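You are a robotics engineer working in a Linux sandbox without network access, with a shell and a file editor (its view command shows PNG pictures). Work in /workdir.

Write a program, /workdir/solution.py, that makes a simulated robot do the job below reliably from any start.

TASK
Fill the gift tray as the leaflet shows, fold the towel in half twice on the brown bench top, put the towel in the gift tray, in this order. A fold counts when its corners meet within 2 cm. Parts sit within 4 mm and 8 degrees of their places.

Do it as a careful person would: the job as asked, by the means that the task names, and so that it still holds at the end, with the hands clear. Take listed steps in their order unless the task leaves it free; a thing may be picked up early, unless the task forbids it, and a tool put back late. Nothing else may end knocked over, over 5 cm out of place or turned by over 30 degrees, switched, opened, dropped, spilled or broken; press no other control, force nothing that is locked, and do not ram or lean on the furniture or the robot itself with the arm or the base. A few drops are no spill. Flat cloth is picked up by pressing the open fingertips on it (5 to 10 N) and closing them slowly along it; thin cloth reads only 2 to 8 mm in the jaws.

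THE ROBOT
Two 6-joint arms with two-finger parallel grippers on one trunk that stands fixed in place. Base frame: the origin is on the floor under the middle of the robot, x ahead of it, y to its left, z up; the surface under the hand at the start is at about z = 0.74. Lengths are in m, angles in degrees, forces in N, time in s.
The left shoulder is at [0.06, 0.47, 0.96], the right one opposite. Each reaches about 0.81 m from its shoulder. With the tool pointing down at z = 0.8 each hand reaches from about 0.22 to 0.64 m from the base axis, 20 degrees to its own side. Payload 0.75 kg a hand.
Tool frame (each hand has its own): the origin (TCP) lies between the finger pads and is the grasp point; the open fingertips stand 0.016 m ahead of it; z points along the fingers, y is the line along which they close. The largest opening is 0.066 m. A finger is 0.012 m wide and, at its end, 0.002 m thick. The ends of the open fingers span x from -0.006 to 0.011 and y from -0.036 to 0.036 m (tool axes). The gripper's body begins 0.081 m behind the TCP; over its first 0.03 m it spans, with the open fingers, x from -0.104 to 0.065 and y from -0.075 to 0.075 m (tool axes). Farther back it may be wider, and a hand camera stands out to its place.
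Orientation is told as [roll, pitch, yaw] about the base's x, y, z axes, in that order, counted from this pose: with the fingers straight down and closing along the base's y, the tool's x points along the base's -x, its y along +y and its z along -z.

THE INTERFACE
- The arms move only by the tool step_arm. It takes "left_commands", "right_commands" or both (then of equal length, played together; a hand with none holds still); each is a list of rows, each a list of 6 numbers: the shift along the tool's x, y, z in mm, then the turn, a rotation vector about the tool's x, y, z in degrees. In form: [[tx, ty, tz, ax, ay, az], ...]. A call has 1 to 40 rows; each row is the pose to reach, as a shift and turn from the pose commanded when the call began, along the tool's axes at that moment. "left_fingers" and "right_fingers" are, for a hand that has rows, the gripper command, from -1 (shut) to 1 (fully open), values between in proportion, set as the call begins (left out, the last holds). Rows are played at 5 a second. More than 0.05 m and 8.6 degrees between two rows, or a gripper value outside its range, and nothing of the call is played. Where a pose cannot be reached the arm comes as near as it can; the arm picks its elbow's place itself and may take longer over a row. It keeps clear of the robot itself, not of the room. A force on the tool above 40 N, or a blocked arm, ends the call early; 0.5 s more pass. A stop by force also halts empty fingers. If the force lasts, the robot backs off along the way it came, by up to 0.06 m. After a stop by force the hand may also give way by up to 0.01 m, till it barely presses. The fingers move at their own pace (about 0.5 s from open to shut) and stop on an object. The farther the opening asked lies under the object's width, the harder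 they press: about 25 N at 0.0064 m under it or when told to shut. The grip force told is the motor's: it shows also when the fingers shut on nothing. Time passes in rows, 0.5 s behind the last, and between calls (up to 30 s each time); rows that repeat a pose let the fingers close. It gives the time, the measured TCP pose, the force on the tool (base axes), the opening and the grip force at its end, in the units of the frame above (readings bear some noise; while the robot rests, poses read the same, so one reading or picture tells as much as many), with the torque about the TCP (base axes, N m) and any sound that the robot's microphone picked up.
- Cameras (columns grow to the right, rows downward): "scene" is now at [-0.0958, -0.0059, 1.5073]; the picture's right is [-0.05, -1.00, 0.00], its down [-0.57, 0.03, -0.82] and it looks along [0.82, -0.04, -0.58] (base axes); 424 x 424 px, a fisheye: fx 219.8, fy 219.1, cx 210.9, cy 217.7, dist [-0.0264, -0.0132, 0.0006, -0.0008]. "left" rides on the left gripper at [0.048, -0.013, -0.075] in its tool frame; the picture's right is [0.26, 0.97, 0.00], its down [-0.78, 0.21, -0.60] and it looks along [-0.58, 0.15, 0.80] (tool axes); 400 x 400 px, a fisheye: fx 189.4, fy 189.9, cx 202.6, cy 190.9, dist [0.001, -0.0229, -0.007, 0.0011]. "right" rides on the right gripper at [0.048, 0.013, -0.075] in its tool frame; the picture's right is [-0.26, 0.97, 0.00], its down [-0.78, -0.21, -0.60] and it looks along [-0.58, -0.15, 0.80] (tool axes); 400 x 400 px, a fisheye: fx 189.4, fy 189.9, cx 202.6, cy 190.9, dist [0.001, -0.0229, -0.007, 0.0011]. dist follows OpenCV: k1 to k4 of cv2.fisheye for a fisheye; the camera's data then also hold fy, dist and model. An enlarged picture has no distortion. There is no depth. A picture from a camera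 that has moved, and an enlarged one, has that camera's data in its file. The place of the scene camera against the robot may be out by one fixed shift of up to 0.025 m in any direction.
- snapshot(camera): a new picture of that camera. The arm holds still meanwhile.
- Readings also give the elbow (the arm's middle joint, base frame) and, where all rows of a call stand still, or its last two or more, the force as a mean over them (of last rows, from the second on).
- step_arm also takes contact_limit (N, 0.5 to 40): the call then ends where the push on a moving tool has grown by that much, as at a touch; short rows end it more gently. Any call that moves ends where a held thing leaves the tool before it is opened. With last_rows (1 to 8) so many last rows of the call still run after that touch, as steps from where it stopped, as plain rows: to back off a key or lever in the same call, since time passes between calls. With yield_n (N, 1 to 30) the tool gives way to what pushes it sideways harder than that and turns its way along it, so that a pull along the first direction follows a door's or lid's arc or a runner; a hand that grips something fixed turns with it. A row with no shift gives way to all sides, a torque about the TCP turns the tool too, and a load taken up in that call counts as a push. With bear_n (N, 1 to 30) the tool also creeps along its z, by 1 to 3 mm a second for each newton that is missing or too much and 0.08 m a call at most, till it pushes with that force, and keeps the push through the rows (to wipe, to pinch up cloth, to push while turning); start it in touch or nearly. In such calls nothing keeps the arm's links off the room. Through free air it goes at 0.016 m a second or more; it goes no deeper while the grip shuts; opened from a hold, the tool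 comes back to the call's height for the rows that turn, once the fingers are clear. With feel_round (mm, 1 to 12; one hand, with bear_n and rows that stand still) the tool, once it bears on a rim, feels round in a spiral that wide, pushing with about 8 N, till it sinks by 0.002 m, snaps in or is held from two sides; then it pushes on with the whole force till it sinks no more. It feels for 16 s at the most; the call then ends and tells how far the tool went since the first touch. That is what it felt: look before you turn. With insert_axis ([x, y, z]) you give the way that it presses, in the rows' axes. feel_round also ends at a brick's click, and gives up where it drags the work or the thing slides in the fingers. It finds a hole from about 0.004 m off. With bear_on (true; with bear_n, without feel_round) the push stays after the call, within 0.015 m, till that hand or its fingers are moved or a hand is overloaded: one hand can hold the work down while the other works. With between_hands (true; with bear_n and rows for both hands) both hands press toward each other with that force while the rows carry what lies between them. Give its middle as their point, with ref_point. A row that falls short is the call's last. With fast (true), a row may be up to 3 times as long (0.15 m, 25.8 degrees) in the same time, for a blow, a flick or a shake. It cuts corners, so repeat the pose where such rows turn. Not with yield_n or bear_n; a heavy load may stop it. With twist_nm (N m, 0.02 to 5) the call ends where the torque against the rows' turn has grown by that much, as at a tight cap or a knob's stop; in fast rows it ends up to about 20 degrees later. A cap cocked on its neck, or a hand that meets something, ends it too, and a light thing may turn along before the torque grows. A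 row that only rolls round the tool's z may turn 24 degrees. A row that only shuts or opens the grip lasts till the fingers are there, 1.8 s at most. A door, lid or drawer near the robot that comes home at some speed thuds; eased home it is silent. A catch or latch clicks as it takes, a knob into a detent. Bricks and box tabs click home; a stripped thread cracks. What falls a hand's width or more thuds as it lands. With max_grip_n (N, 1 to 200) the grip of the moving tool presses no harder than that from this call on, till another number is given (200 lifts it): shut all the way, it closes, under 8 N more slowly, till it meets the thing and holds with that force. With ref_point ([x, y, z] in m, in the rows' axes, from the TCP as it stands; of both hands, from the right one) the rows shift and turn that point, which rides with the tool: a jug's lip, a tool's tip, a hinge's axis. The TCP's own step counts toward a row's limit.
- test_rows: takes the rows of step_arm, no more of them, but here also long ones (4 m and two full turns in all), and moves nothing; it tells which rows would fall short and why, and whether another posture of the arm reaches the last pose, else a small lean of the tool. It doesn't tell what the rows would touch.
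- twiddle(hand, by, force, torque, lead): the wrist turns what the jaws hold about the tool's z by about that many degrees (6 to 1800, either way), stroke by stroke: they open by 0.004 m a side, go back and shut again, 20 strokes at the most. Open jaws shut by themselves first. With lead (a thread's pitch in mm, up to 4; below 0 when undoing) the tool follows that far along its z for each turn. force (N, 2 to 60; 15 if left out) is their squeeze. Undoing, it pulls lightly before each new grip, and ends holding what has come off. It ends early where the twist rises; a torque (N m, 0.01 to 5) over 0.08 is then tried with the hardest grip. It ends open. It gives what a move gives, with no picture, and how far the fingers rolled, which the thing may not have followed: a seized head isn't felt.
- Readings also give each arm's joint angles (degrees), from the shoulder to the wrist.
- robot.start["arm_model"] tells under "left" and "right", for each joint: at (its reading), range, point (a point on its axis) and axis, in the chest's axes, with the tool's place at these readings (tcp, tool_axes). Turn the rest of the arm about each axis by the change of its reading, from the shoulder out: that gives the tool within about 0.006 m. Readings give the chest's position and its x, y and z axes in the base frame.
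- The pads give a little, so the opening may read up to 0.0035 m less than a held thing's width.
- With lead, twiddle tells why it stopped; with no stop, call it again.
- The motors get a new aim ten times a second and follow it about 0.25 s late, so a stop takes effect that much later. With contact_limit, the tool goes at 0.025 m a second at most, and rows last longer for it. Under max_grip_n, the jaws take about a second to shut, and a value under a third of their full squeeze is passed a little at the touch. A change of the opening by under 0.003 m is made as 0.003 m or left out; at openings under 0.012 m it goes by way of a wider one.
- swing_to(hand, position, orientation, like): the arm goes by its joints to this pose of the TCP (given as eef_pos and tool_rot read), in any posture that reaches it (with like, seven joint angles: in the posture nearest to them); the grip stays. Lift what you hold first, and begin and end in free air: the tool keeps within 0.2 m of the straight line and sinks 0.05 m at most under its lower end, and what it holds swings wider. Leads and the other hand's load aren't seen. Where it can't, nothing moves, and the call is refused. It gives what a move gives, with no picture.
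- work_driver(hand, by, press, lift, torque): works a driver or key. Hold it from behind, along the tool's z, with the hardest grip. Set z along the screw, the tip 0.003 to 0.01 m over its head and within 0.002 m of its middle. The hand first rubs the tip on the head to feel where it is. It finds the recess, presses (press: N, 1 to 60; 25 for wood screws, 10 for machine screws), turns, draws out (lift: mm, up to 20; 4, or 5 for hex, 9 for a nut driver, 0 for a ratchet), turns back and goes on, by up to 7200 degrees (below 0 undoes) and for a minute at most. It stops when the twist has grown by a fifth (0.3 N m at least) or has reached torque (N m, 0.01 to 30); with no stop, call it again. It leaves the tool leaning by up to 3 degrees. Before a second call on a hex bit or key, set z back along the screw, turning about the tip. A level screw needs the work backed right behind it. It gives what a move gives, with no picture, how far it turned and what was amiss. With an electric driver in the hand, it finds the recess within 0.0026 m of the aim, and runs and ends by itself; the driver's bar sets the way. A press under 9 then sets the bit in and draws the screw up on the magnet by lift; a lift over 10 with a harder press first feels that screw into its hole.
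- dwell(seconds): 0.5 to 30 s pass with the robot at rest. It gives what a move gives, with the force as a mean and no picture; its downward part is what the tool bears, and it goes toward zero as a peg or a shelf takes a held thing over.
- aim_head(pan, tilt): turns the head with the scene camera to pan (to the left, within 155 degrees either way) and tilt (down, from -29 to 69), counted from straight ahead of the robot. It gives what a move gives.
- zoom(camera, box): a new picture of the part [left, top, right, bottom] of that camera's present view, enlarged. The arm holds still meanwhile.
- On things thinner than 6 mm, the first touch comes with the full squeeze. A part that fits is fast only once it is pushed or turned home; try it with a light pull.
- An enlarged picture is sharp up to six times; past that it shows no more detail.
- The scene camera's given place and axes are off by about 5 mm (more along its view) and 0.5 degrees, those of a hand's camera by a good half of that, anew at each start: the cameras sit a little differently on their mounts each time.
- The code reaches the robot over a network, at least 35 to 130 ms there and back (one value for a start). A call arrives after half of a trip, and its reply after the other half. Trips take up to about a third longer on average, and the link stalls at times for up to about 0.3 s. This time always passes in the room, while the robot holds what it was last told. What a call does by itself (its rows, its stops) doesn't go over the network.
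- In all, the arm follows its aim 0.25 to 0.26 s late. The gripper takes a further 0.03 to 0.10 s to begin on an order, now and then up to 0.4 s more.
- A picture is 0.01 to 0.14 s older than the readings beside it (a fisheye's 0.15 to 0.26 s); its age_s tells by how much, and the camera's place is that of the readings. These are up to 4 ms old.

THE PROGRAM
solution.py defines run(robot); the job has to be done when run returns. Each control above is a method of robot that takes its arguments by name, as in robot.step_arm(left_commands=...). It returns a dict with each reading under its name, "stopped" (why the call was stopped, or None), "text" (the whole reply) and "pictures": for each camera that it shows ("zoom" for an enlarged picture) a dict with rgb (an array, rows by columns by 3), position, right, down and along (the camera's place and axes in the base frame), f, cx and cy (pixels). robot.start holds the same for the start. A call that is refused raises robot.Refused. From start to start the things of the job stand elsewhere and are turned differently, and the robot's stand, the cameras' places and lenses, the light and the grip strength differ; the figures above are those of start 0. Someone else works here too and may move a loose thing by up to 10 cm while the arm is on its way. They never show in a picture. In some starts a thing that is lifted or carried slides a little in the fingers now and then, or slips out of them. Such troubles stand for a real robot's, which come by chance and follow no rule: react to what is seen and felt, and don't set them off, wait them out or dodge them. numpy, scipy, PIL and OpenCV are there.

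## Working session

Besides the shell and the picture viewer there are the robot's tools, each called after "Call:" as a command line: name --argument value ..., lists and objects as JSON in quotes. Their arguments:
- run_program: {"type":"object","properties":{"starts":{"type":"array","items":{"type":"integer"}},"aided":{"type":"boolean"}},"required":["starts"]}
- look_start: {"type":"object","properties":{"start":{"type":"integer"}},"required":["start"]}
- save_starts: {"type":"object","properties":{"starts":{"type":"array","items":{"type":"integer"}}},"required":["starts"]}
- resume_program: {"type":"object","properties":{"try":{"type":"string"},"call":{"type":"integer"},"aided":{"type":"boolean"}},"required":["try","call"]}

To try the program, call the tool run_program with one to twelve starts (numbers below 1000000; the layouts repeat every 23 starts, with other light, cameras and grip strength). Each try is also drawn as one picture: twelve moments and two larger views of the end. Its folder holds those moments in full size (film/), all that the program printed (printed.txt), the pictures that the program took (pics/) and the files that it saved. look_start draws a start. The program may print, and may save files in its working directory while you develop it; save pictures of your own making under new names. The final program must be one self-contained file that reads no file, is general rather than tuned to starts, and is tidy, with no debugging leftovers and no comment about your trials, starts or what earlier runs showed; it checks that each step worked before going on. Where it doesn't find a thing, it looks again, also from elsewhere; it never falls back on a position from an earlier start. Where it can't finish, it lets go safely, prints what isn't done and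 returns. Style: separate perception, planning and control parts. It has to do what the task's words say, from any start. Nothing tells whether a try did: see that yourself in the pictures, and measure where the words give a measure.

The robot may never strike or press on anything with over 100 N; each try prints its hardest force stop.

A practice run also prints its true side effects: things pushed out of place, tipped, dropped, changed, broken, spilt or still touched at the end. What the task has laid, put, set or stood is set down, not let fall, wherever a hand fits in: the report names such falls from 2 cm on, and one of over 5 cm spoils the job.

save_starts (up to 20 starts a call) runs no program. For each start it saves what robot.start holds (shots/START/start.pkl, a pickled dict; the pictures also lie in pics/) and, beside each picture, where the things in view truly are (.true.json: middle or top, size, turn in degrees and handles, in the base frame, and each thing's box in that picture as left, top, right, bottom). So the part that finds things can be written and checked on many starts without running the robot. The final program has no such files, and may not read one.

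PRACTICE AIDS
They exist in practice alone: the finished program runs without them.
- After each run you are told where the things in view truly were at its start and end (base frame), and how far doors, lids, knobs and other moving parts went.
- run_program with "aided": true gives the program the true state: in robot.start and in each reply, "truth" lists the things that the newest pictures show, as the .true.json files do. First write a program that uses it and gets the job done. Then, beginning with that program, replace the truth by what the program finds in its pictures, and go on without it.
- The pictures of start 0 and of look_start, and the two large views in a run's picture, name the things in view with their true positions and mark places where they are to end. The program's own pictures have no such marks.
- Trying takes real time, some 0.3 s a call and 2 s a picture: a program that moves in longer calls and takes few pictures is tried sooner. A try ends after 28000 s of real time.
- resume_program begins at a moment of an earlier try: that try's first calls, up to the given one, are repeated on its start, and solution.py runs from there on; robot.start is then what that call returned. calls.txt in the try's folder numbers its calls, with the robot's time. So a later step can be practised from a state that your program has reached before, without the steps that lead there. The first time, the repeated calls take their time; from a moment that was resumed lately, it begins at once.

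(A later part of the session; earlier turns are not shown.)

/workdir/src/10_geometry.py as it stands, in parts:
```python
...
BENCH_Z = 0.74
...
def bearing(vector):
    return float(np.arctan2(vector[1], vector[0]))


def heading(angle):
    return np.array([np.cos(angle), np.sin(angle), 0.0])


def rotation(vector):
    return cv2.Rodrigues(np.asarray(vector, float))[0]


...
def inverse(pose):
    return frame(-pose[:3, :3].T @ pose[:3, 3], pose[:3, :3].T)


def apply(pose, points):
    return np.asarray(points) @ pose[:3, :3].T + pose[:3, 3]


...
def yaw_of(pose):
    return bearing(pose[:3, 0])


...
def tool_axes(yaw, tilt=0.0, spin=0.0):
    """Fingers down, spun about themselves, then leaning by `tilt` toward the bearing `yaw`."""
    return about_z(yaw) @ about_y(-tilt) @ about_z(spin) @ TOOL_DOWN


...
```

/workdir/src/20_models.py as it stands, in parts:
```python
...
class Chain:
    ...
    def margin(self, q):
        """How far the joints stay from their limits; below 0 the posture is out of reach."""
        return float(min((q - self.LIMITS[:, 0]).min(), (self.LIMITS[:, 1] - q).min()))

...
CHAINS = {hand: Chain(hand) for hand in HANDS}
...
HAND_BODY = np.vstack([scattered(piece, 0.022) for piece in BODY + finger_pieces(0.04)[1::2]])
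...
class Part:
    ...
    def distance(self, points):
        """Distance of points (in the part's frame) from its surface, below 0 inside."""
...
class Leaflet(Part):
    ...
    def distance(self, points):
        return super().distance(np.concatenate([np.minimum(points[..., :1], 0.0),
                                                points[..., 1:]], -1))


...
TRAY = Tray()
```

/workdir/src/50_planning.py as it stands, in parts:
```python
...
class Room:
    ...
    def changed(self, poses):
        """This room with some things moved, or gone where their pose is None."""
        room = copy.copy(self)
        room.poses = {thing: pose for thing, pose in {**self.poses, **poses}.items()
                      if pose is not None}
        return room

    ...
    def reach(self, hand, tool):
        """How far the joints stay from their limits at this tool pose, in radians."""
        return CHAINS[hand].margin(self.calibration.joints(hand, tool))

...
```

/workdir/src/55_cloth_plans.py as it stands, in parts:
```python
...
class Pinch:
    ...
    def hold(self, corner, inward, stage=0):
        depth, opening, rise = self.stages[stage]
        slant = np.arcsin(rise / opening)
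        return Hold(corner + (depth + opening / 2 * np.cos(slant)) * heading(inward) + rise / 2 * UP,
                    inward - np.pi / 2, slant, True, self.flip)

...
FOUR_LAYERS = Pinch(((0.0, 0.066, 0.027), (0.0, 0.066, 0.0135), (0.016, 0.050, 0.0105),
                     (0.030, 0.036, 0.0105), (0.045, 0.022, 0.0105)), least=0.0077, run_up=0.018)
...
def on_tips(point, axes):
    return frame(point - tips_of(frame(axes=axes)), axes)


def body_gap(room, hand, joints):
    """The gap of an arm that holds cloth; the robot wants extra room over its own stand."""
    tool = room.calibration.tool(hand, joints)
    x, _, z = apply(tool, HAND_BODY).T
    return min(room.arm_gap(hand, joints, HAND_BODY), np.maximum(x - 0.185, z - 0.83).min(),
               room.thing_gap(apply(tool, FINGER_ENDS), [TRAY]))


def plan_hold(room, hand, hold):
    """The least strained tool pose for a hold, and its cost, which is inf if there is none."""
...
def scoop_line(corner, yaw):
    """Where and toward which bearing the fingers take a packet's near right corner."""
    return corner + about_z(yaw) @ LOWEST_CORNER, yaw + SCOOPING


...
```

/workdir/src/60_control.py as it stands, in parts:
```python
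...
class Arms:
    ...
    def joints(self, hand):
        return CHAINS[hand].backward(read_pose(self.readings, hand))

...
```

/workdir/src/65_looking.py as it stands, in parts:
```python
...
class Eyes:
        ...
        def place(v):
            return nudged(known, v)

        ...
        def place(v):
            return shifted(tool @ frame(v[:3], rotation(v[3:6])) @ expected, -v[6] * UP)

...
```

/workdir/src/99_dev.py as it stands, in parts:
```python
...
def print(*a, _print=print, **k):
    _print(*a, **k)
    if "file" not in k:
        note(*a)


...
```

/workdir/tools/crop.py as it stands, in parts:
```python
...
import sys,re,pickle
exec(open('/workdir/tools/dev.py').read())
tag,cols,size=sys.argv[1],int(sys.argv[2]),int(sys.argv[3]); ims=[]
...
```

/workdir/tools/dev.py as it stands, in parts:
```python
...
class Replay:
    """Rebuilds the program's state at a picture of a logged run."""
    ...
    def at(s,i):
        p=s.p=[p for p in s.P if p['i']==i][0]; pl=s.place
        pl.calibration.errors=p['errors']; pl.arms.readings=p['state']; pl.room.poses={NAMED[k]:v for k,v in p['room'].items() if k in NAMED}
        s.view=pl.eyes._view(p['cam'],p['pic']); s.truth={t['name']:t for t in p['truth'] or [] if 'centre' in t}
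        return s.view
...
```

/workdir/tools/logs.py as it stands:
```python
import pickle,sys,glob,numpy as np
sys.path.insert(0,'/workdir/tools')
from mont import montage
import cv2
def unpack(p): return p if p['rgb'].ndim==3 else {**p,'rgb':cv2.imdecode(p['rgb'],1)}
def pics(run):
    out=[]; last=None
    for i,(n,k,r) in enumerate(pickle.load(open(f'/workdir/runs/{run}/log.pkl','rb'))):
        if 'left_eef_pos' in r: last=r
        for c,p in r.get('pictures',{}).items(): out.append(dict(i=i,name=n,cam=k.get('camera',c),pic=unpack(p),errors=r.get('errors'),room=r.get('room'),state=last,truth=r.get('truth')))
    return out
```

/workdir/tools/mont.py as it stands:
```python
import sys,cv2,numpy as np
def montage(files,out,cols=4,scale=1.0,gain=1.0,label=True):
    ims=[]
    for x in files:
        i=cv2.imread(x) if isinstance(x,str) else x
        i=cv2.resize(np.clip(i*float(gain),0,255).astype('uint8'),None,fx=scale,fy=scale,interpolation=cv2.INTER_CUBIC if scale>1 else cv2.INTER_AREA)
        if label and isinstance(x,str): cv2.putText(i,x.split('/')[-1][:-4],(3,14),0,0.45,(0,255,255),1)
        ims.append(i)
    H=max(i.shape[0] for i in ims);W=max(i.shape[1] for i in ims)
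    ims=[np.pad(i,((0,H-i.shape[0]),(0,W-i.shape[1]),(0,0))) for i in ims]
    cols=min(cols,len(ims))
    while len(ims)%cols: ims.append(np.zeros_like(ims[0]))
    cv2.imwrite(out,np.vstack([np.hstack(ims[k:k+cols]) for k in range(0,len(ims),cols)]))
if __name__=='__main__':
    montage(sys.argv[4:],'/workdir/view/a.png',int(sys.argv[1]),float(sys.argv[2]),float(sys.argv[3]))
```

```bash
cd /workdir && cat > /tmp/a58.py <<'E'
exec(open('/workdir/tools/dev.py').read())
R=Replay('092_start58'); R.at(R.P[-1]['i']); room=R.place.room
print({getattr(k,'name','tray'):(v[:2,3]*1000).round() for k,v in room.poses.items()}, np.degrees(yaw_of(room.poses[TRAY])))
room.bench_edge=0.205
c=np.array([0.5152,-0.0602,BENCH_Z]); yaw=np.radians(68)
for corner in (c, np.array([.505,-.045,BENCH_Z]),np.array([.495,-.045,BENCH_Z]), np.array([.495,-.025,BENCH_Z])):
  for st in range(5):
    h=FOUR_LAYERS.hold(*scoop_line(corner,yaw),st)
    p,cost=plan_hold(room,'right',h)
    p2,cost2=plan_hold(room.changed(dict.fromkeys(room.poses)),'right',h) if False else (None,0)
    print(corner[:2],st,round(cost,2), None if p is None else (round(np.degrees(room.reach('right',p))), round(body_gap(room,'right',room.calibration.joints('right',p)),3)))
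h=FOUR_LAYERS.hold(*scoop_line(c,yaw),0)
radial = bearing(h.point - CHAINS['right'].shoulder)
ridge=h.ridge-radial
print('radial',np.degrees(radial),'ridge',np.degrees(ridge))
for lean in np.radians(np.arange(-45,47,9)):
    pose=on_tips(h.point,rotation(h.slant*heading(h.ridge))@tool_axes(radial+ridge,lean,0))
    j=room.calibration.joints('right',pose)
    tool=room.calibration.tool('right',j)
    P=apply(tool,HAND_BODY)
    print(round(np.degrees(lean)),np.degrees(j).round(),round(np.degrees(CHAINS['right'].margin(j))),round(body_gap(room,'right',j),3), {getattr(t,'name','tray'):round(float(t.distance(apply(inverse(ps),P)).min()),3) for t,ps in room.poses.items() if t.distance(apply(inverse(ps),P)).min()<0.03}, round(P[:,2].min()-BENCH_Z,3))
E
python3 /tmp/a58.py
```

```text
{'tray': array([ 429., -249.]), 'leaflet': array([ 651., -239.]), 'shampoo bar box': array([ 363., -162.]), 'hair mask jar': array([ 306., -162.]), 'hair tie box': array([ 457., -161.]), 'hair oil bottle': array([ 410., -162.]), 'hair mist bottle': array([ 503., -161.]), 'conditioner bottle': array([ 555., -161.])} -89.7172799129686
[ 0.5 -0.1] 0 inf None
[ 0.5 -0.1] 1 0.79 (7, 0.012)
[ 0.5 -0.1] 2 0.43 (11, 0.017)
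[ 0.5 -0.1] 3 0.41 (7, 0.019)
[ 0.5 -0.1] 4 1.18 (7, 0.006)
[ 0.5 -0. ] 0 0.7 (9, 0.013)
[ 0.5 -0. ] 1 0.08 (14, 0.023)
[ 0.5 -0. ] 2 0.09 (14, 0.023)
[ 0.5 -0. ] 3 0.09 (14, 0.022)
[ 0.5 -0. ] 4 0.68 (14, 0.012)
[ 0.5 -0. ] 0 0.7 (11, 0.012)
[ 0.5 -0. ] 1 0.06 (15, 0.024)
[ 0.5 -0. ] 2 0.07 (15, 0.023)
[ 0.5 -0. ] 3 0.07 (15, 0.022)
[ 0.5 -0. ] 4 0.53 (15, 0.014)
[ 0.5 -0. ] 0 0.29 (7, 0.021)
[ 0.5 -0. ] 1 0.09 (14, 0.032)
[ 0.5 -0. ] 2 0.11 (13, np.float64(0.035))
[ 0.5 -0. ] 3 0.1 (14, np.float64(0.03))
[ 0.5 -0. ] 4 0.11 (12, np.float64(0.023))
radial 45.24133166466508 ridge -28.241331664665072
-45 [ 34.  83.  12.  39. 122.  16.] -16 -0.01 {'tray': 0.004, 'hair tie box': -0.003, 'hair oil bottle': 0.002, 'hair mist bottle': -0.01, 'conditioner bottle': -0.002} 0.011
-36 [ 34.  82.  12.  36. 115.  16.] -15 -0.015 {'tray': 0.004, 'hair tie box': -0.006, 'hair oil bottle': 0.015, 'hair mist bottle': -0.004, 'conditioner bottle': -0.015} 0.026
-27 [ 34.  81.  12.  34. 107.  15.] -14 -0.014 {'tray': 0.007, 'hair tie box': -0.003, 'hair oil bottle': 0.022, 'hair mist bottle': -0.001, 'conditioner bottle': -0.014} 0.043
-18 [34. 80. 12. 32. 99. 16.] -13 -0.005 {'tray': 0.015, 'hair tie box': 0.013, 'hair mist bottle': -0.004, 'conditioner bottle': -0.005} 0.051
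-9 [35. 79. 12. 29. 91. 16.] -12 -0.002 {'tray': 0.017, 'hair tie box': 0.025, 'hair mist bottle': 0.001, 'conditioner bottle': -0.002} 0.052
0 [36. 68. 35. 27. 72. 13.] -1 0.003 {'tray': 0.024, 'hair tie box': 0.029, 'hair mist bottle': 0.003, 'conditioner bottle': 0.003} 0.047
9 [37. 58. 55. 27. 52. 10.] 9 -0.002 {'tray': 0.022, 'hair tie box': 0.015, 'hair mist bottle': -0.002, 'conditioner bottle': 0.002} 0.042
18 [39. 52. 68. 27. 36. 10.] 15 0.001 {'tray': 0.015, 'hair tie box': 0.001, 'hair mist bottle': 0.001, 'conditioner bottle': 0.008} 0.038
27 [41. 49. 78. 27. 21. 11.] 11 -0.002 {'tray': 0.013, 'hair tie box': -0.002, 'hair oil bottle': 0.02, 'hair mist bottle': 0.007, 'conditioner bottle': 0.017} 0.032
36 [43. 47. 85. 17.  7. 21.] -3 -0.007 {'tray': 0.006, 'shampoo bar box': 0.029, 'hair tie box': -0.007, 'hair oil bottle': -0.0, 'hair mist bottle': 0.005, 'conditioner bottle': 0.027} 0.026
45 [  46.   47.   91. -135.    9.  175.] -15 -0.013 {'tray': -0.005, 'shampoo bar box': 0.025, 'hair tie box': -0.005, 'hair oil bottle': -0.013, 'hair mist bottle': 0.007} 0.018
```

```bash
cd /workdir && ls runs/092_start58 runs/092_start58/film; ls runs/*092*.png 2>/dev/null; sed -n 1,200p src/20_models.py | head -150
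```

```text
runs/092_start58:
calls.txt
film
film.png
log.pkl
notes.txt
pics
printed.txt
solution.py

runs/092_start58/film:
00_0s.png
01_44s.png
02_94s.png
03_142s.png
04_225s.png
05_319s.png
06_456s.png
07_547s.png
08_652s.png
09_792s.png
10_796s.png
11_799s.png


# ======================================================================================
# Models: the robot and the things of the job
# ======================================================================================

HANDS = ("left", "right")
SIDE = {"left": 1.0, "right": -1.0}
FULL_OPENING = 0.066


class Chain:
    """Kinematics of one arm: waist, shoulder, elbow and a spherical wrist (radians)."""

    UPPER, FORE, HAND = 0.3059, 0.3, 0.1997
    UPPER_RISE = np.arctan2(0.3, 0.06)
    MOUNT = np.array([[0.0, 0.0, 1.0], [0.0, 1.0, 0.0], [-1.0, 0.0, 0.0]])
    LIMITS = np.radians([[-170, 170], [-100, 67], [22, 160], [-120, 120], [10, 122], [-168, 168]])

    def __init__(self, hand):
        self.sign = -SIDE[hand]
        self.shoulder = np.array([0.06, 0.47 * SIDE[hand], 0.96])

    def links(self, q):
        """Elbow, wrist and tool pose at these joint angles."""
        waist = about_z(self.sign * q[0])
        elbow = self.shoulder + self.UPPER * (waist @ about_y(q[1] - self.UPPER_RISE))[:, 0]
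        axes = waist @ about_y(q[1] + q[2] - np.pi / 2)
        wrist = elbow + self.FORE * axes[:, 0]
        axes = axes @ about_x(self.sign * q[3]) @ about_y(q[4]) @ about_x(self.sign * q[5])
        return elbow, wrist, frame(wrist + self.HAND * axes[:, 0], axes @ self.MOUNT)

    def forward(self, q):
        return self.links(q)[2]

    def backward(self, pose):
        """Joint angles for a tool pose; the arm stretches toward one that is too far."""
        wrist = pose[:3, 3] - self.HAND * pose[:3, 2] - self.shoulder
        span = np.clip(np.linalg.norm(wrist), 0.05, self.UPPER + self.FORE - 1e-6)
        azimuth, rise = bearing(wrist), np.arctan2(wrist[2], np.hypot(wrist[0], wrist[1]))
        excess = self.UPPER ** 2 - self.FORE ** 2
        upper = rise + np.arccos(min(1.0, (span ** 2 + excess) / (2 * self.UPPER * span)))
        fore = rise - np.arccos(min(1.0, (span ** 2 - excess) / (2 * self.FORE * span)))
        turn = (about_z(azimuth) @ about_y(-fore)).T @ pose[:3, :3] @ self.MOUNT.T
        return np.array([self.sign * azimuth, self.UPPER_RISE - upper,
                         np.pi / 2 - self.UPPER_RISE + upper - fore,
                         self.sign * np.arctan2(turn[1, 0], -turn[2, 0]),
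                         np.arccos(np.clip(turn[0, 0], -1.0, 1.0)),
                         self.sign * np.arctan2(turn[0, 1], turn[0, 2])])

    def margin(self, q):
        """How far the joints stay from their limits; below 0 the posture is out of reach."""
        return float(min((q - self.LIMITS[:, 0]).min(), (self.LIMITS[:, 1] - q).min()))

    def limited(self, q):
        return np.clip(q, self.LIMITS[:, 0] + 0.05, self.LIMITS[:, 1] - 0.05)


CHAINS = {hand: Chain(hand) for hand in HANDS}

# One finger as (tool x, distance outward from the jaw's face, tool z) in mm: blade and root.
FINGER = [np.array(piece) / 1000 for piece in (
    [(10, 0, 16), (-4, 0, 18), (10, 3, 16), (-4, 3, 18), (-27, 5, -55), (-27, 12, -55),
     (20, 4, -42), (22, 27, -42), (0, 28, -55)],
    [(26, 5, -44), (28, 31, -42), (26, 5, -60), (28, 33, -60), (-27, 5, -55), (-27, 30, -55),
     (-14, 3, -74), (-14, 34, -74), (14, 3, -74), (14, 34, -74)])]


# The gripper's rail, its bracket and its camera.
BODY = [box_corners([-0.040, -0.077, -0.125], [0.040, 0.077, -0.078]),
        box_corners([-0.106, -0.030, -0.160], [-0.040, 0.030, -0.081]),
        box_corners([0.035, -0.030, -0.110], [0.065, 0.030, -0.070])]
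WRIST_RADIUS = 0.045


def finger_pieces(opening):
    """Convex pieces of both fingers in the tool frame."""
    return [(piece + [0.0, opening / 2, 0.0]) * [1.0, side, 1.0]
            for side in (-1.0, 1.0) for piece in FINGER]


def scattered(piece, spacing):
    """Points about `spacing` apart that fill a convex piece, its corners among them."""
    points = np.vstack([piece, *(between(a, b, 1 + int(np.linalg.norm(a - b) / spacing))
                                 for a, b in itertools.combinations(piece, 2))])
    return points[np.unique(np.round(points / spacing), axis=0, return_index=True)[1]]


@functools.cache
def gripper_points(opening):
    """Points on the gripper in the tool frame."""
    return np.vstack([*(scattered(piece, 0.007) for piece in finger_pieces(opening)),
                      *(scattered(piece, 0.013) for piece in BODY)])


HAND_BODY = np.vstack([scattered(piece, 0.022) for piece in BODY + finger_pieces(0.04)[1::2]])
FINGER_ENDS = np.vstack([scattered(piece, 0.015) for piece in finger_pieces(0.04)[::2]])


def forearm_points(hand, joints):
    """Points along the middle of an arm from its elbow to its gripper."""
    elbow, wrist, tool = CHAINS[hand].links(joints)
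    return np.vstack([between(elbow, wrist, 6), between(wrist, apply(tool, [0.0, 0.0, -0.12]), 3)])


def arm_pieces(hand, joints, opening):
    """Convex pieces that together cover an arm, in the base frame."""
    chain = CHAINS[hand]
    elbow, wrist, tool = chain.links(joints)
    knob = WRIST_RADIUS * np.vstack([np.eye(3), -np.eye(3)])
    spine = [chain.shoulder - 0.2 * UP, chain.shoulder, elbow, wrist, apply(tool, [0.0, 0.0, -0.13])]
    return [apply(tool, piece) for piece in finger_pieces(opening) + BODY] + [
        np.vstack([a + knob, b + knob]) for a, b in itertools.pairwise(spine)]


@dataclass
class Edges:
    """Points on a model's edges, each with its direction and the side that it bounds."""
    points: np.ndarray
    along: np.ndarray
    inward: np.ndarray
    kind: np.ndarray

    def subset(self, keep):
        return Edges(self.points[keep], self.along[keep], self.inward[keep], self.kind[keep])


class Part:
    """A part of the gift set. Its frame lies in the middle of its foot, z along its height."""

    OUTLINE, CREASE = range(2)

    def __init__(self, name, colour, pocket, grips, *, profile=None, size=None):
        self.name, self.colour, self.pocket, self.grips = name, colour, pocket, grips
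        self.round = profile is not None
        if self.round:
            self.profile = [np.array(piece) / 1000 for piece in profile]
            self.pieces = [np.vstack([radius * circle(40) + z * UP for z, radius in piece])
                           for piece in self.profile]
        else:
            self.pieces = [box_corners([-size[0] / 2, -size[1] / 2, 0.0],
                                       [size[0] / 2, size[1] / 2, size[2]])]
        self.cloud = np.vstack(self.pieces)
        self.half = self.cloud[:, :2].max(0)
        self.height = self.cloud[:, 2].max()
        self.radius = np.linalg.norm(self.cloud[:, :2], axis=1).max()
        self.middle = UP * self.height / 2
        self.bounds = box_corners(self.cloud.min(0), self.cloud.max(0))

    def edges(self, eye, spacing=0.002):
```

```bash
cd /workdir && for s in 47 48 50 52 54 57 60 62 68 58; do echo "=== $s"; grep STAT runs/092_start$s/notes.txt | grep -v land1 | awk '!/packet/ || !p++' | sed -e 's/^\[[0-9]* [0-9]*s\] STAT //' -e 's/gaps.*//' -e 's/c2 \[[^]]*\]//' -e 's/, /,/g' | tail -11; done
```

```text
=== 47
square 58  c1 [0,258,3] c3 [2,-7,9] c4 [2,244,19] tips [] [0.0116,0.012] 
nipped 58  c1 [37,214,12] c3 [3,-8,9] c4 [28,213,31] tips [[232,231,10],[40,213,10]] [0.0064,0.0056] 
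raised 61  c1 [24,136,98] c3 [3,-7,9] c4 [20,128,117] tips [[216,133,95],[24,136,96]] [0.0056,0.0052] 
land2 61  c1 [30,26,25] c3 [3,-7,9] c4 [24,18,45] tips [[222,42,26],[29,28,26]] [0.0056,0.0048] 
free 61  c1 [17,9,22] c3 [1,-8,8] c4 [-4,-9,17] tips [[221,43,24],[21,14,113]] [0.0056,0.0328] 
packet 63  c1 [-13,25,19] c3 [0,-8,8] c4 [-5,-8,17] tips [] [0.0324,0.012] 
scooped 63  c1 [-24,-2,41] c3 [4,-8,14] c4 [0,-8,21] tips [[10,0,14]] [0.0324,0.012] 
lifted 63  c1 [-28,-2,155] c3 [4,-9,135] c4 [-2,-8,140] tips [[10,0,135]] [0.0324,0.012] 
carried 174  c1 [16,12,296] c3 [7,-8,265] c4 [9,-3,272] tips [] [0.0324,0.0112] 
land3 174  c1 [3,5,58] c3 [7,-8,24] c4 [6,-4,32] tips [[6,-5,20]] [0.0324,0.0108] 
end 174  c1 [-12,19,23] c3 [-2,-14,10] c4 [-9,-9,14] tips [] [0.0324,0.0328] 
=== 48
square 49  c1 [3,256,3] c3 [1,-9,17] c4 [5,237,21] tips [] [0.0122,0.0118] 
nipped 49  c1 [38,217,10] c3 [0,-9,17] c4 [28,216,42] tips [[224,228,10],[35,209,12]] [0.0046,0.0065] 
raised 56  c1 [35,145,90] c3 [1,-9,17] c4 [29,124,124] tips [[215,127,95],[27,141,93]] [0.0042,0.0061] 
land2 56  c1 [37,24,23] c3 [2,-8,18] c4 [19,6,55] tips [[212,52,25],[27,24,25]] [0.0042,0.0061] 
free 56  c1 [13,-5,35] c3 [0,-10,9] c4 [2,-18,16] tips [[213,52,24],[19,10,114]] [0.0042,0.0331] 
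packet 61  c1 [-1,-6,30] c3 [-1,-10,9] c4 [1,-18,15] tips [] [0.0331,0.0122] 
scooped 61  c1 [-1,-14,56] c3 [9,-8,18] c4 [10,-18,25] tips [[18,-11,13]] [0.0331,0.0091] 
lifted 61  c1 [-1,-17,183] c3 [9,-8,145] c4 [12,-19,152] tips [[17,-12,141]] [0.0331,0.0091] 
carried -180  c1 [31,10,301] c3 [13,-9,271] c4 [21,-15,278] tips [] [0.0331,0.0091] 
land3 -180  c1 [15,-3,69] c3 [11,-10,28] c4 [16,-17,36] tips [[15,-8,18]] [0.0331,0.0091] 
end -180  c1 [1,2,34] c3 [2,-20,9] c4 [1,-18,16] tips [] [0.0331,0.0327] 
=== 50
square 50  c1 [13,243,3] c3 [1,-9,6] c4 [3,244,13] tips [] [0.0331,0.0328] 
nipped 50  c1 [40,212,16] c3 [-2,-3,8] c4 [34,208,24] tips [[226,230,12],[41,206,10]] [0.0047,0.0059] 
raised 55  c1 [29,146,99] c3 [-1,-3,8] c4 [24,142,108] tips [[203,135,94],[24,144,94]] [0.0047,0.0055] 
land2 55  c1 [34,28,33] c3 [-1,-3,8] c4 [25,23,41] tips [[202,48,26],[27,28,28]] [0.0043,0.0055] 
free 55  c1 [17,-4,33] c3 [-1,-3,8] c4 [9,-23,33] tips [[207,49,24],[16,17,114]] [0.0043,0.0335] 
packet 58  c1 [-4,-5,27] c3 [-2,-2,8] c4 [7,-30,17] tips [] [0.0335,0.0125] 
scooped 58  c1 [-5,-2,56] c3 [-2,3,18] c4 [20,-15,34] tips [[27,1,13]] [0.0335,0.0082] 
lifted 58  c1 [-6,-2,184] c3 [-2,2,144] c4 [19,-16,161] tips [[27,1,141]] [0.0335,0.0082] 
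carried 127  c1 [37,22,301] c3 [5,3,282] c4 [36,-14,282] tips [] [0.0335,0.0074] 
land3 127  c1 [24,16,68] c3 [3,1,34] c4 [33,-15,44] tips [[22,-3,17]] [0.0335,0.0074] 
end 127  c1 [-9,2,30] c3 [-3,-3,12] c4 [0,-28,17] tips [] [0.0335,0.0328] 
=== 52
square 64  c1 [-1,257,3] c3 [-1,-8,6] c4 [-5,237,8] tips [] [0.0118,0.0125] 
nipped 64  c1 [33,213,15] c3 [0,-9,5] c4 [23,206,21] tips [[224,234,15],[34,207,14]] [0.0043,0.0064] 
raised 68  c1 [27,120,96] c3 [0,-10,5] c4 [13,118,102] tips [[214,112,94],[23,116,92]] [0.0041,0.0059] 
land2 68  c1 [27,19,31] c3 [0,-10,5] c4 [13,25,35] tips [[212,34,26],[24,17,26]] [0.0041,0.006] 
free 68  c1 [7,-3,27] c3 [-1,-11,5] c4 [-4,-10,26] tips [[214,35,24],[14,5,115]] [0.0041,0.033] 
packet 68  c1 [-7,2,25] c3 [-1,-11,5] c4 [-5,-11,24] tips [] [0.033,0.012] 
scooped 68  c1 [-15,-3,58] c3 [6,-9,16] c4 [-14,-7,39] tips [[6,-7,14]] [0.033,0.0111] 
lifted 68  c1 [-14,-9,184] c3 [7,-9,141] c4 [-13,-10,164] tips [[6,-7,140]] [0.033,0.0109] 
carried 168  c1 [25,17,301] c3 [7,-9,265] c4 [17,1,292] tips [] [0.033,0.0104] 
land3 168  c1 [5,3,70] c3 [7,-9,22] c4 [4,-8,51] tips [[5,2,18]] [0.033,0.0104] 
end 168  c1 [-6,8,31] c3 [0,-17,7] c4 [-4,-14,21] tips [] [0.033,0.0329] 
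=== 54
square 65  c1 [7,257,3] c3 [-3,-4,11] c4 [7,242,9] tips [] [0.0123,0.0123] 
nipped 65  c1 [34,216,15] c3 [-3,-4,11] c4 [26,209,16] tips [[229,235,10],[30,213,5]] [0.0063,0.0078] 
raised 67  c1 [23,130,107] c3 [-3,-3,11] c4 [12,129,108] tips [[214,136,94],[16,135,96]] [0.0057,0.0045] 
land2 67  c1 [25,21,37] c3 [-3,-3,11] c4 [16,28,36] tips [[220,39,27],[22,31,25]] [0.0057,0.0045] 
free 67  c1 [6,7,21] c3 [-3,-3,9] c4 [1,-6,23] tips [[223,40,24],[13,17,111]] [0.0057,0.0333] 
packet 67  c1 [-6,8,20] c3 [-3,-3,9] c4 [1,-6,23] tips [] [0.0327,0.0123] 
scooped 67  c1 [-16,-8,51] c3 [0,-4,18] c4 [-5,-11,32] tips [[5,3,10]] [0.0327,0.0117] 
lifted 67  c1 [-18,-10,182] c3 [0,-5,147] c4 [-5,-13,161] tips [[5,3,140]] [0.0327,0.0114] 
carried 26  c1 [0,19,304] c3 [3,0,273] c4 [4,2,286] tips [] [0.0327,0.0102] 
land3 26  c1 [4,-6,62] c3 [4,-4,27] c4 [6,-8,38] tips [[6,1,16]] [0.0327,0.0102] 
end 26  c1 [1,9,24] c3 [-3,-9,12] c4 [0,-10,18] tips [] [0.0327,0.033] 
=== 57
square 56  c1 [4,255,3] c3 [3,-8,13] c4 [3,244,9] tips [] [0.0114,0.0123] 
nipped 56  c1 [46,215,11] c3 [1,-7,13] c4 [39,209,20] tips [[237,225,12],[44,208,12]] [0.0042,0.0063] 
raised 61  c1 [30,144,90] c3 [4,-8,13] c4 [22,138,101] tips [[217,131,94],[22,141,92]] [0.0039,0.006] 
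land2 61  c1 [35,25,22] c3 [4,-7,14] c4 [24,24,32] tips [[217,46,26],[27,27,23]] [0.0039,0.006] 
free 61  c1 [16,-1,34] c3 [3,-7,7] c4 [5,-15,26] tips [[218,47,23],[17,11,111]] [0.0039,0.033] 
packet 66  c1 [-7,3,30] c3 [0,-9,8] c4 [2,-14,26] tips [] [0.033,0.012] 
scooped 66  c1 [-10,-9,60] c3 [6,-8,17] c4 [-4,-15,36] tips [[15,-11,13]] [0.033,0.0096] 
lifted 66  c1 [-16,-13,176] c3 [6,-8,136] c4 [-7,-16,153] tips [[15,-11,133]] [0.033,0.0093] 
carried 111  c1 [36,11,298] c3 [10,-7,268] c4 [23,-5,286] tips [] [0.033,0.009] 
land3 111  c1 [15,4,69] c3 [9,-7,25] c4 [11,-8,48] tips [[15,-10,17]] [0.033,0.009] 
end 111  c1 [-3,6,33] c3 [-4,-13,10] c4 [0,-15,24] tips [] [0.033,0.0333] 
=== 60
square 57  c1 [7,256,3] c3 [-2,-5,16] c4 [4,244,12] tips [] [0.0119,0.0116] 
nipped 57  c1 [35,215,13] c3 [-1,-6,16] c4 [26,211,23] tips [[226,231,14],[35,209,6]] [0.0049,0.0081] 
raised 58  c1 [20,124,103] c3 [0,-5,17] c4 [11,120,114] tips [[200,125,94],[13,124,96]] [0.0046,0.0046] 
land2 58  c1 [32,18,34] c3 [0,-5,17] c4 [21,20,43] tips [[219,33,27],[30,23,26]] [0.0046,0.0046] 
free 58  c1 [18,4,21] c3 [-1,-6,10] c4 [0,-14,17] tips [[220,34,25],[18,11,113]] [0.0046,0.0336] 
packet 60  c1 [-8,12,20] c3 [-2,-7,10] c4 [0,-15,17] tips [] [0.0325,0.0125] 
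scooped 60  c1 [-17,-6,59] c3 [0,-6,28] c4 [-5,-27,53] tips [[10,-5,17]] [0.0325,0.0099] 
lifted 60  c1 [-16,-8,183] c3 [0,-6,151] c4 [-3,-28,175] tips [[10,-5,140]] [0.0325,0.0099] 
carried 114  c1 [23,19,299] c3 [9,-2,274] c4 [32,-6,299] tips [] [0.0325,0.0096] 
land3 114  c1 [-2,4,66] c3 [5,-6,33] c4 [13,-22,59] tips [[9,-4,17]] [0.0325,0.0096] 
end 114  c1 [1,13,25] c3 [1,-10,11] c4 [8,-17,17] tips [] [0.0325,0.0331] 
=== 62
square 65  c1 [0,254,3] c3 [2,0,13] c4 [4,250,13] tips [] [0.0121,0.0124] 
nipped 65  c1 [30,215,13] c3 [2,1,13] c4 [27,219,26] tips [[223,237,14],[27,205,8]] [0.0043,0.0065] 
raised 68  c1 [28,139,101] c3 [2,1,13] c4 [28,135,115] tips [[218,128,94],[20,137,95]] [0.004,0.0059] 
land2 68  c1 [31,28,34] c3 [2,1,13] c4 [24,23,47] tips [[219,43,26],[26,30,26]] [0.0037,0.005] 
free 68  c1 [16,6,21] c3 [1,0,12] c4 [14,-14,11] tips [[223,43,24],[15,15,112]] [0.0037,0.0329] 
packet 75  c1 [2,8,20] c3 [1,0,11] c4 [16,-13,11] tips [] [0.0329,0.0121] 
scooped 75  c1 [-4,-9,50] c3 [-2,-6,28] c4 [7,-15,20] tips [[8,-7,13]] [0.0329,0.0102] 
lifted 75  c1 [-4,-13,171] c3 [-1,-8,150] c4 [8,-14,141] tips [[8,-6,136]] [0.0329,0.0099] 
carried 17  c1 [3,-2,301] c3 [0,-3,278] c4 [8,-22,289] tips [] [0.0329,0.009] 
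land3 17  c1 [18,-13,55] c3 [6,-6,39] c4 [20,-28,41] tips [[8,-4,18]] [0.0329,0.009] 
end 17  c1 [2,-4,24] c3 [-8,-8,13] c4 [5,-22,17] tips [] [0.0329,0.0329] 
=== 68
square 68  c1 [15,246,14] c3 [0,-11,3] c4 [7,235,23] tips [] [0.0333,0.0332] 
nipped 68  c1 [37,215,42] c3 [0,-12,3] c4 [24,201,57] tips [[228,222,17],[42,202,12]] [0.0046,0.0051] 
raised 71  c1 [28,124,126] c3 [2,-11,3] c4 [4,117,134] tips [[202,126,94],[22,131,95]] [0.0043,0.0049] 
land2 71  c1 [18,16,56] c3 [2,-11,3] c4 [-7,25,57] tips [[210,41,24],[29,26,26]] [0.0043,0.0049] 
free 71  c1 [14,-11,20] c3 [2,-13,3] c4 [-3,-10,15] tips [[215,40,23],[18,11,115]] [0.0043,0.033] 
packet 77  c1 [3,-7,21] c3 [1,-13,3] c4 [-4,-9,15] tips [] [0.0332,0.0119] 
scooped 77  c1 [-15,-17,55] c3 [9,-12,13] c4 [0,-9,24] tips [[5,-4,14]] [0.0332,0.0119] 
lifted 77  c1 [-12,-23,172] c3 [10,-11,131] c4 [1,-11,143] tips [[6,-4,134]] [0.0332,0.0117] 
carried 167  c1 [29,-1,303] c3 [7,-14,261] c4 [11,-10,273] tips [] [0.0332,0.0111] 
land3 167  c1 [16,-8,64] c3 [8,-13,15] c4 [9,-10,29] tips [[1,0,18]] [0.0332,0.0109] 
end 167  c1 [-6,-10,23] c3 [1,-21,7] c4 [-3,-17,16] tips [] [0.0332,0.0325] 
=== 58
square 15  c1 [9,258,3] c3 [-3,-10,11] c4 [14,241,14] tips [] [0.0329,0.0324] 
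square 57  c1 [7,258,3] c3 [-2,-10,10] c4 [9,240,13] tips [] [0.0117,0.0115] 
nipped 57  c1 [44,219,8] c3 [-2,-10,11] c4 [25,202,17] tips [[215,228,12],[38,208,7]] [0.0044,0.0074] 
raised 62  c1 [30,141,97] c3 [-2,-11,10] c4 [5,137,108] tips [[190,128,94],[18,137,94]] [0.0044,0.0071] 
land2 62  c1 [34,24,28] c3 [-1,-11,10] c4 [10,37,42] tips [[194,45,26],[21,25,26]] [0.0041,0.0069] 
free 62  c1 [12,-5,36] c3 [-1,-11,10] c4 [-18,-7,22] tips [[196,46,24],[10,11,110]] [0.0041,0.0331] 
packet 68  c1 [-5,-5,31] c3 [-3,-11,10] c4 [-15,-6,23] tips [] [0.0331,0.0122] 
```

```bash
cd /workdir && cat tools/crop.py tools/multi.py; python3 tools/crop.py packet 3 520 092_start47 092_start48 092_start52 092_start57 092_start60 092_start58
```

```text
# crop.py tag cols size run... : the scene close-up at a STAT tag, cropped round the true corner c2
import sys,re,pickle
exec(open('/workdir/tools/dev.py').read())
tag,cols,size=sys.argv[1],int(sys.argv[2]),int(sys.argv[3]); ims=[]
for run in sys.argv[4:]:
    R=Replay(run)
    for l in open(f'/workdir/runs/{run}/notes.txt'):
        m=re.match(r'\[(\d+) \d+s\] STAT (\w+) \S+ c2 \[(.*?)\] c1 \[(.*?)\] c3 \[(.*?)\] c4 \[(.*?)\]',l)
        if m and m[2] in tag.split(','):
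            v=R.at(int(m[1])); C=np.array(R.truth['towel']['own_corners']) if 'towel' in R.truth else None
            c2=np.array(eval(m[3]))/1000+[0,0,.74]; c=v.project(C); 
            if m[2] in('nipped','square'): 
                d=np.linalg.norm(C-c2,axis=1); mid=v.project(C[np.argsort(-d)[:2]].mean(0))
            else: mid=v.project(c2+[0,0.01,0.01])
            h=np.linalg.norm(v.project(c2+[0,0.075,0])-v.project(c2)); k=size/(2*h)
            im=cv2.warpAffine(show(v),np.array([[k,0,size/2-k*mid[0]],[0,k,size/2-k*mid[1]]]),(size,size),flags=cv2.INTER_CUBIC)
            for u in c: cv2.circle(im,tuple(((u-mid)*k+size/2).astype(int)),2,(0,0,255),-1)
            cv2.putText(im,f"{run[-2:]} {m[2]} c1 {m[4]} c4 {m[6]}".replace(', ',','),(3,14),0,.45,(0,255,255),1); ims.append(im)
while len(ims)%cols: ims.append(ims[0]*0)
cv2.imwrite('/workdir/view/a.png',np.vstack([np.hstack(ims[i:i+cols]) for i in range(0,len(ims),cols)]))
# multi.py cols size run:i,j,k ... : montage over several runs
import sys; sys.path.insert(0,'/workdir/tools')
from logs import *
cols,size=int(sys.argv[1]),int(sys.argv[2]); ims=[]
for a in sys.argv[3:]:
    run,sel=a.split(':'); sel=[int(x) for x in sel.split(',')]
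    P=pics(run)
    for i in sel:
        p=[p for p in P if p['i']<=i][-1]
        im=p['pic']['rgb'][...,::-1].astype(np.float32); im=np.clip(im*min(3,235/np.percentile(im[60:340,60:340],97)),0,255).astype(np.uint8)
        im=cv2.resize(im,(size,size),interpolation=cv2.INTER_AREA if size<im.shape[1] else cv2.INTER_CUBIC); cv2.putText(im,run[9:]+':'+str(p['i']),(3,16),0,0.6,(0,255,255),2); ims.append(im)
montage(ims,'/workdir/view/a.png',cols)
```

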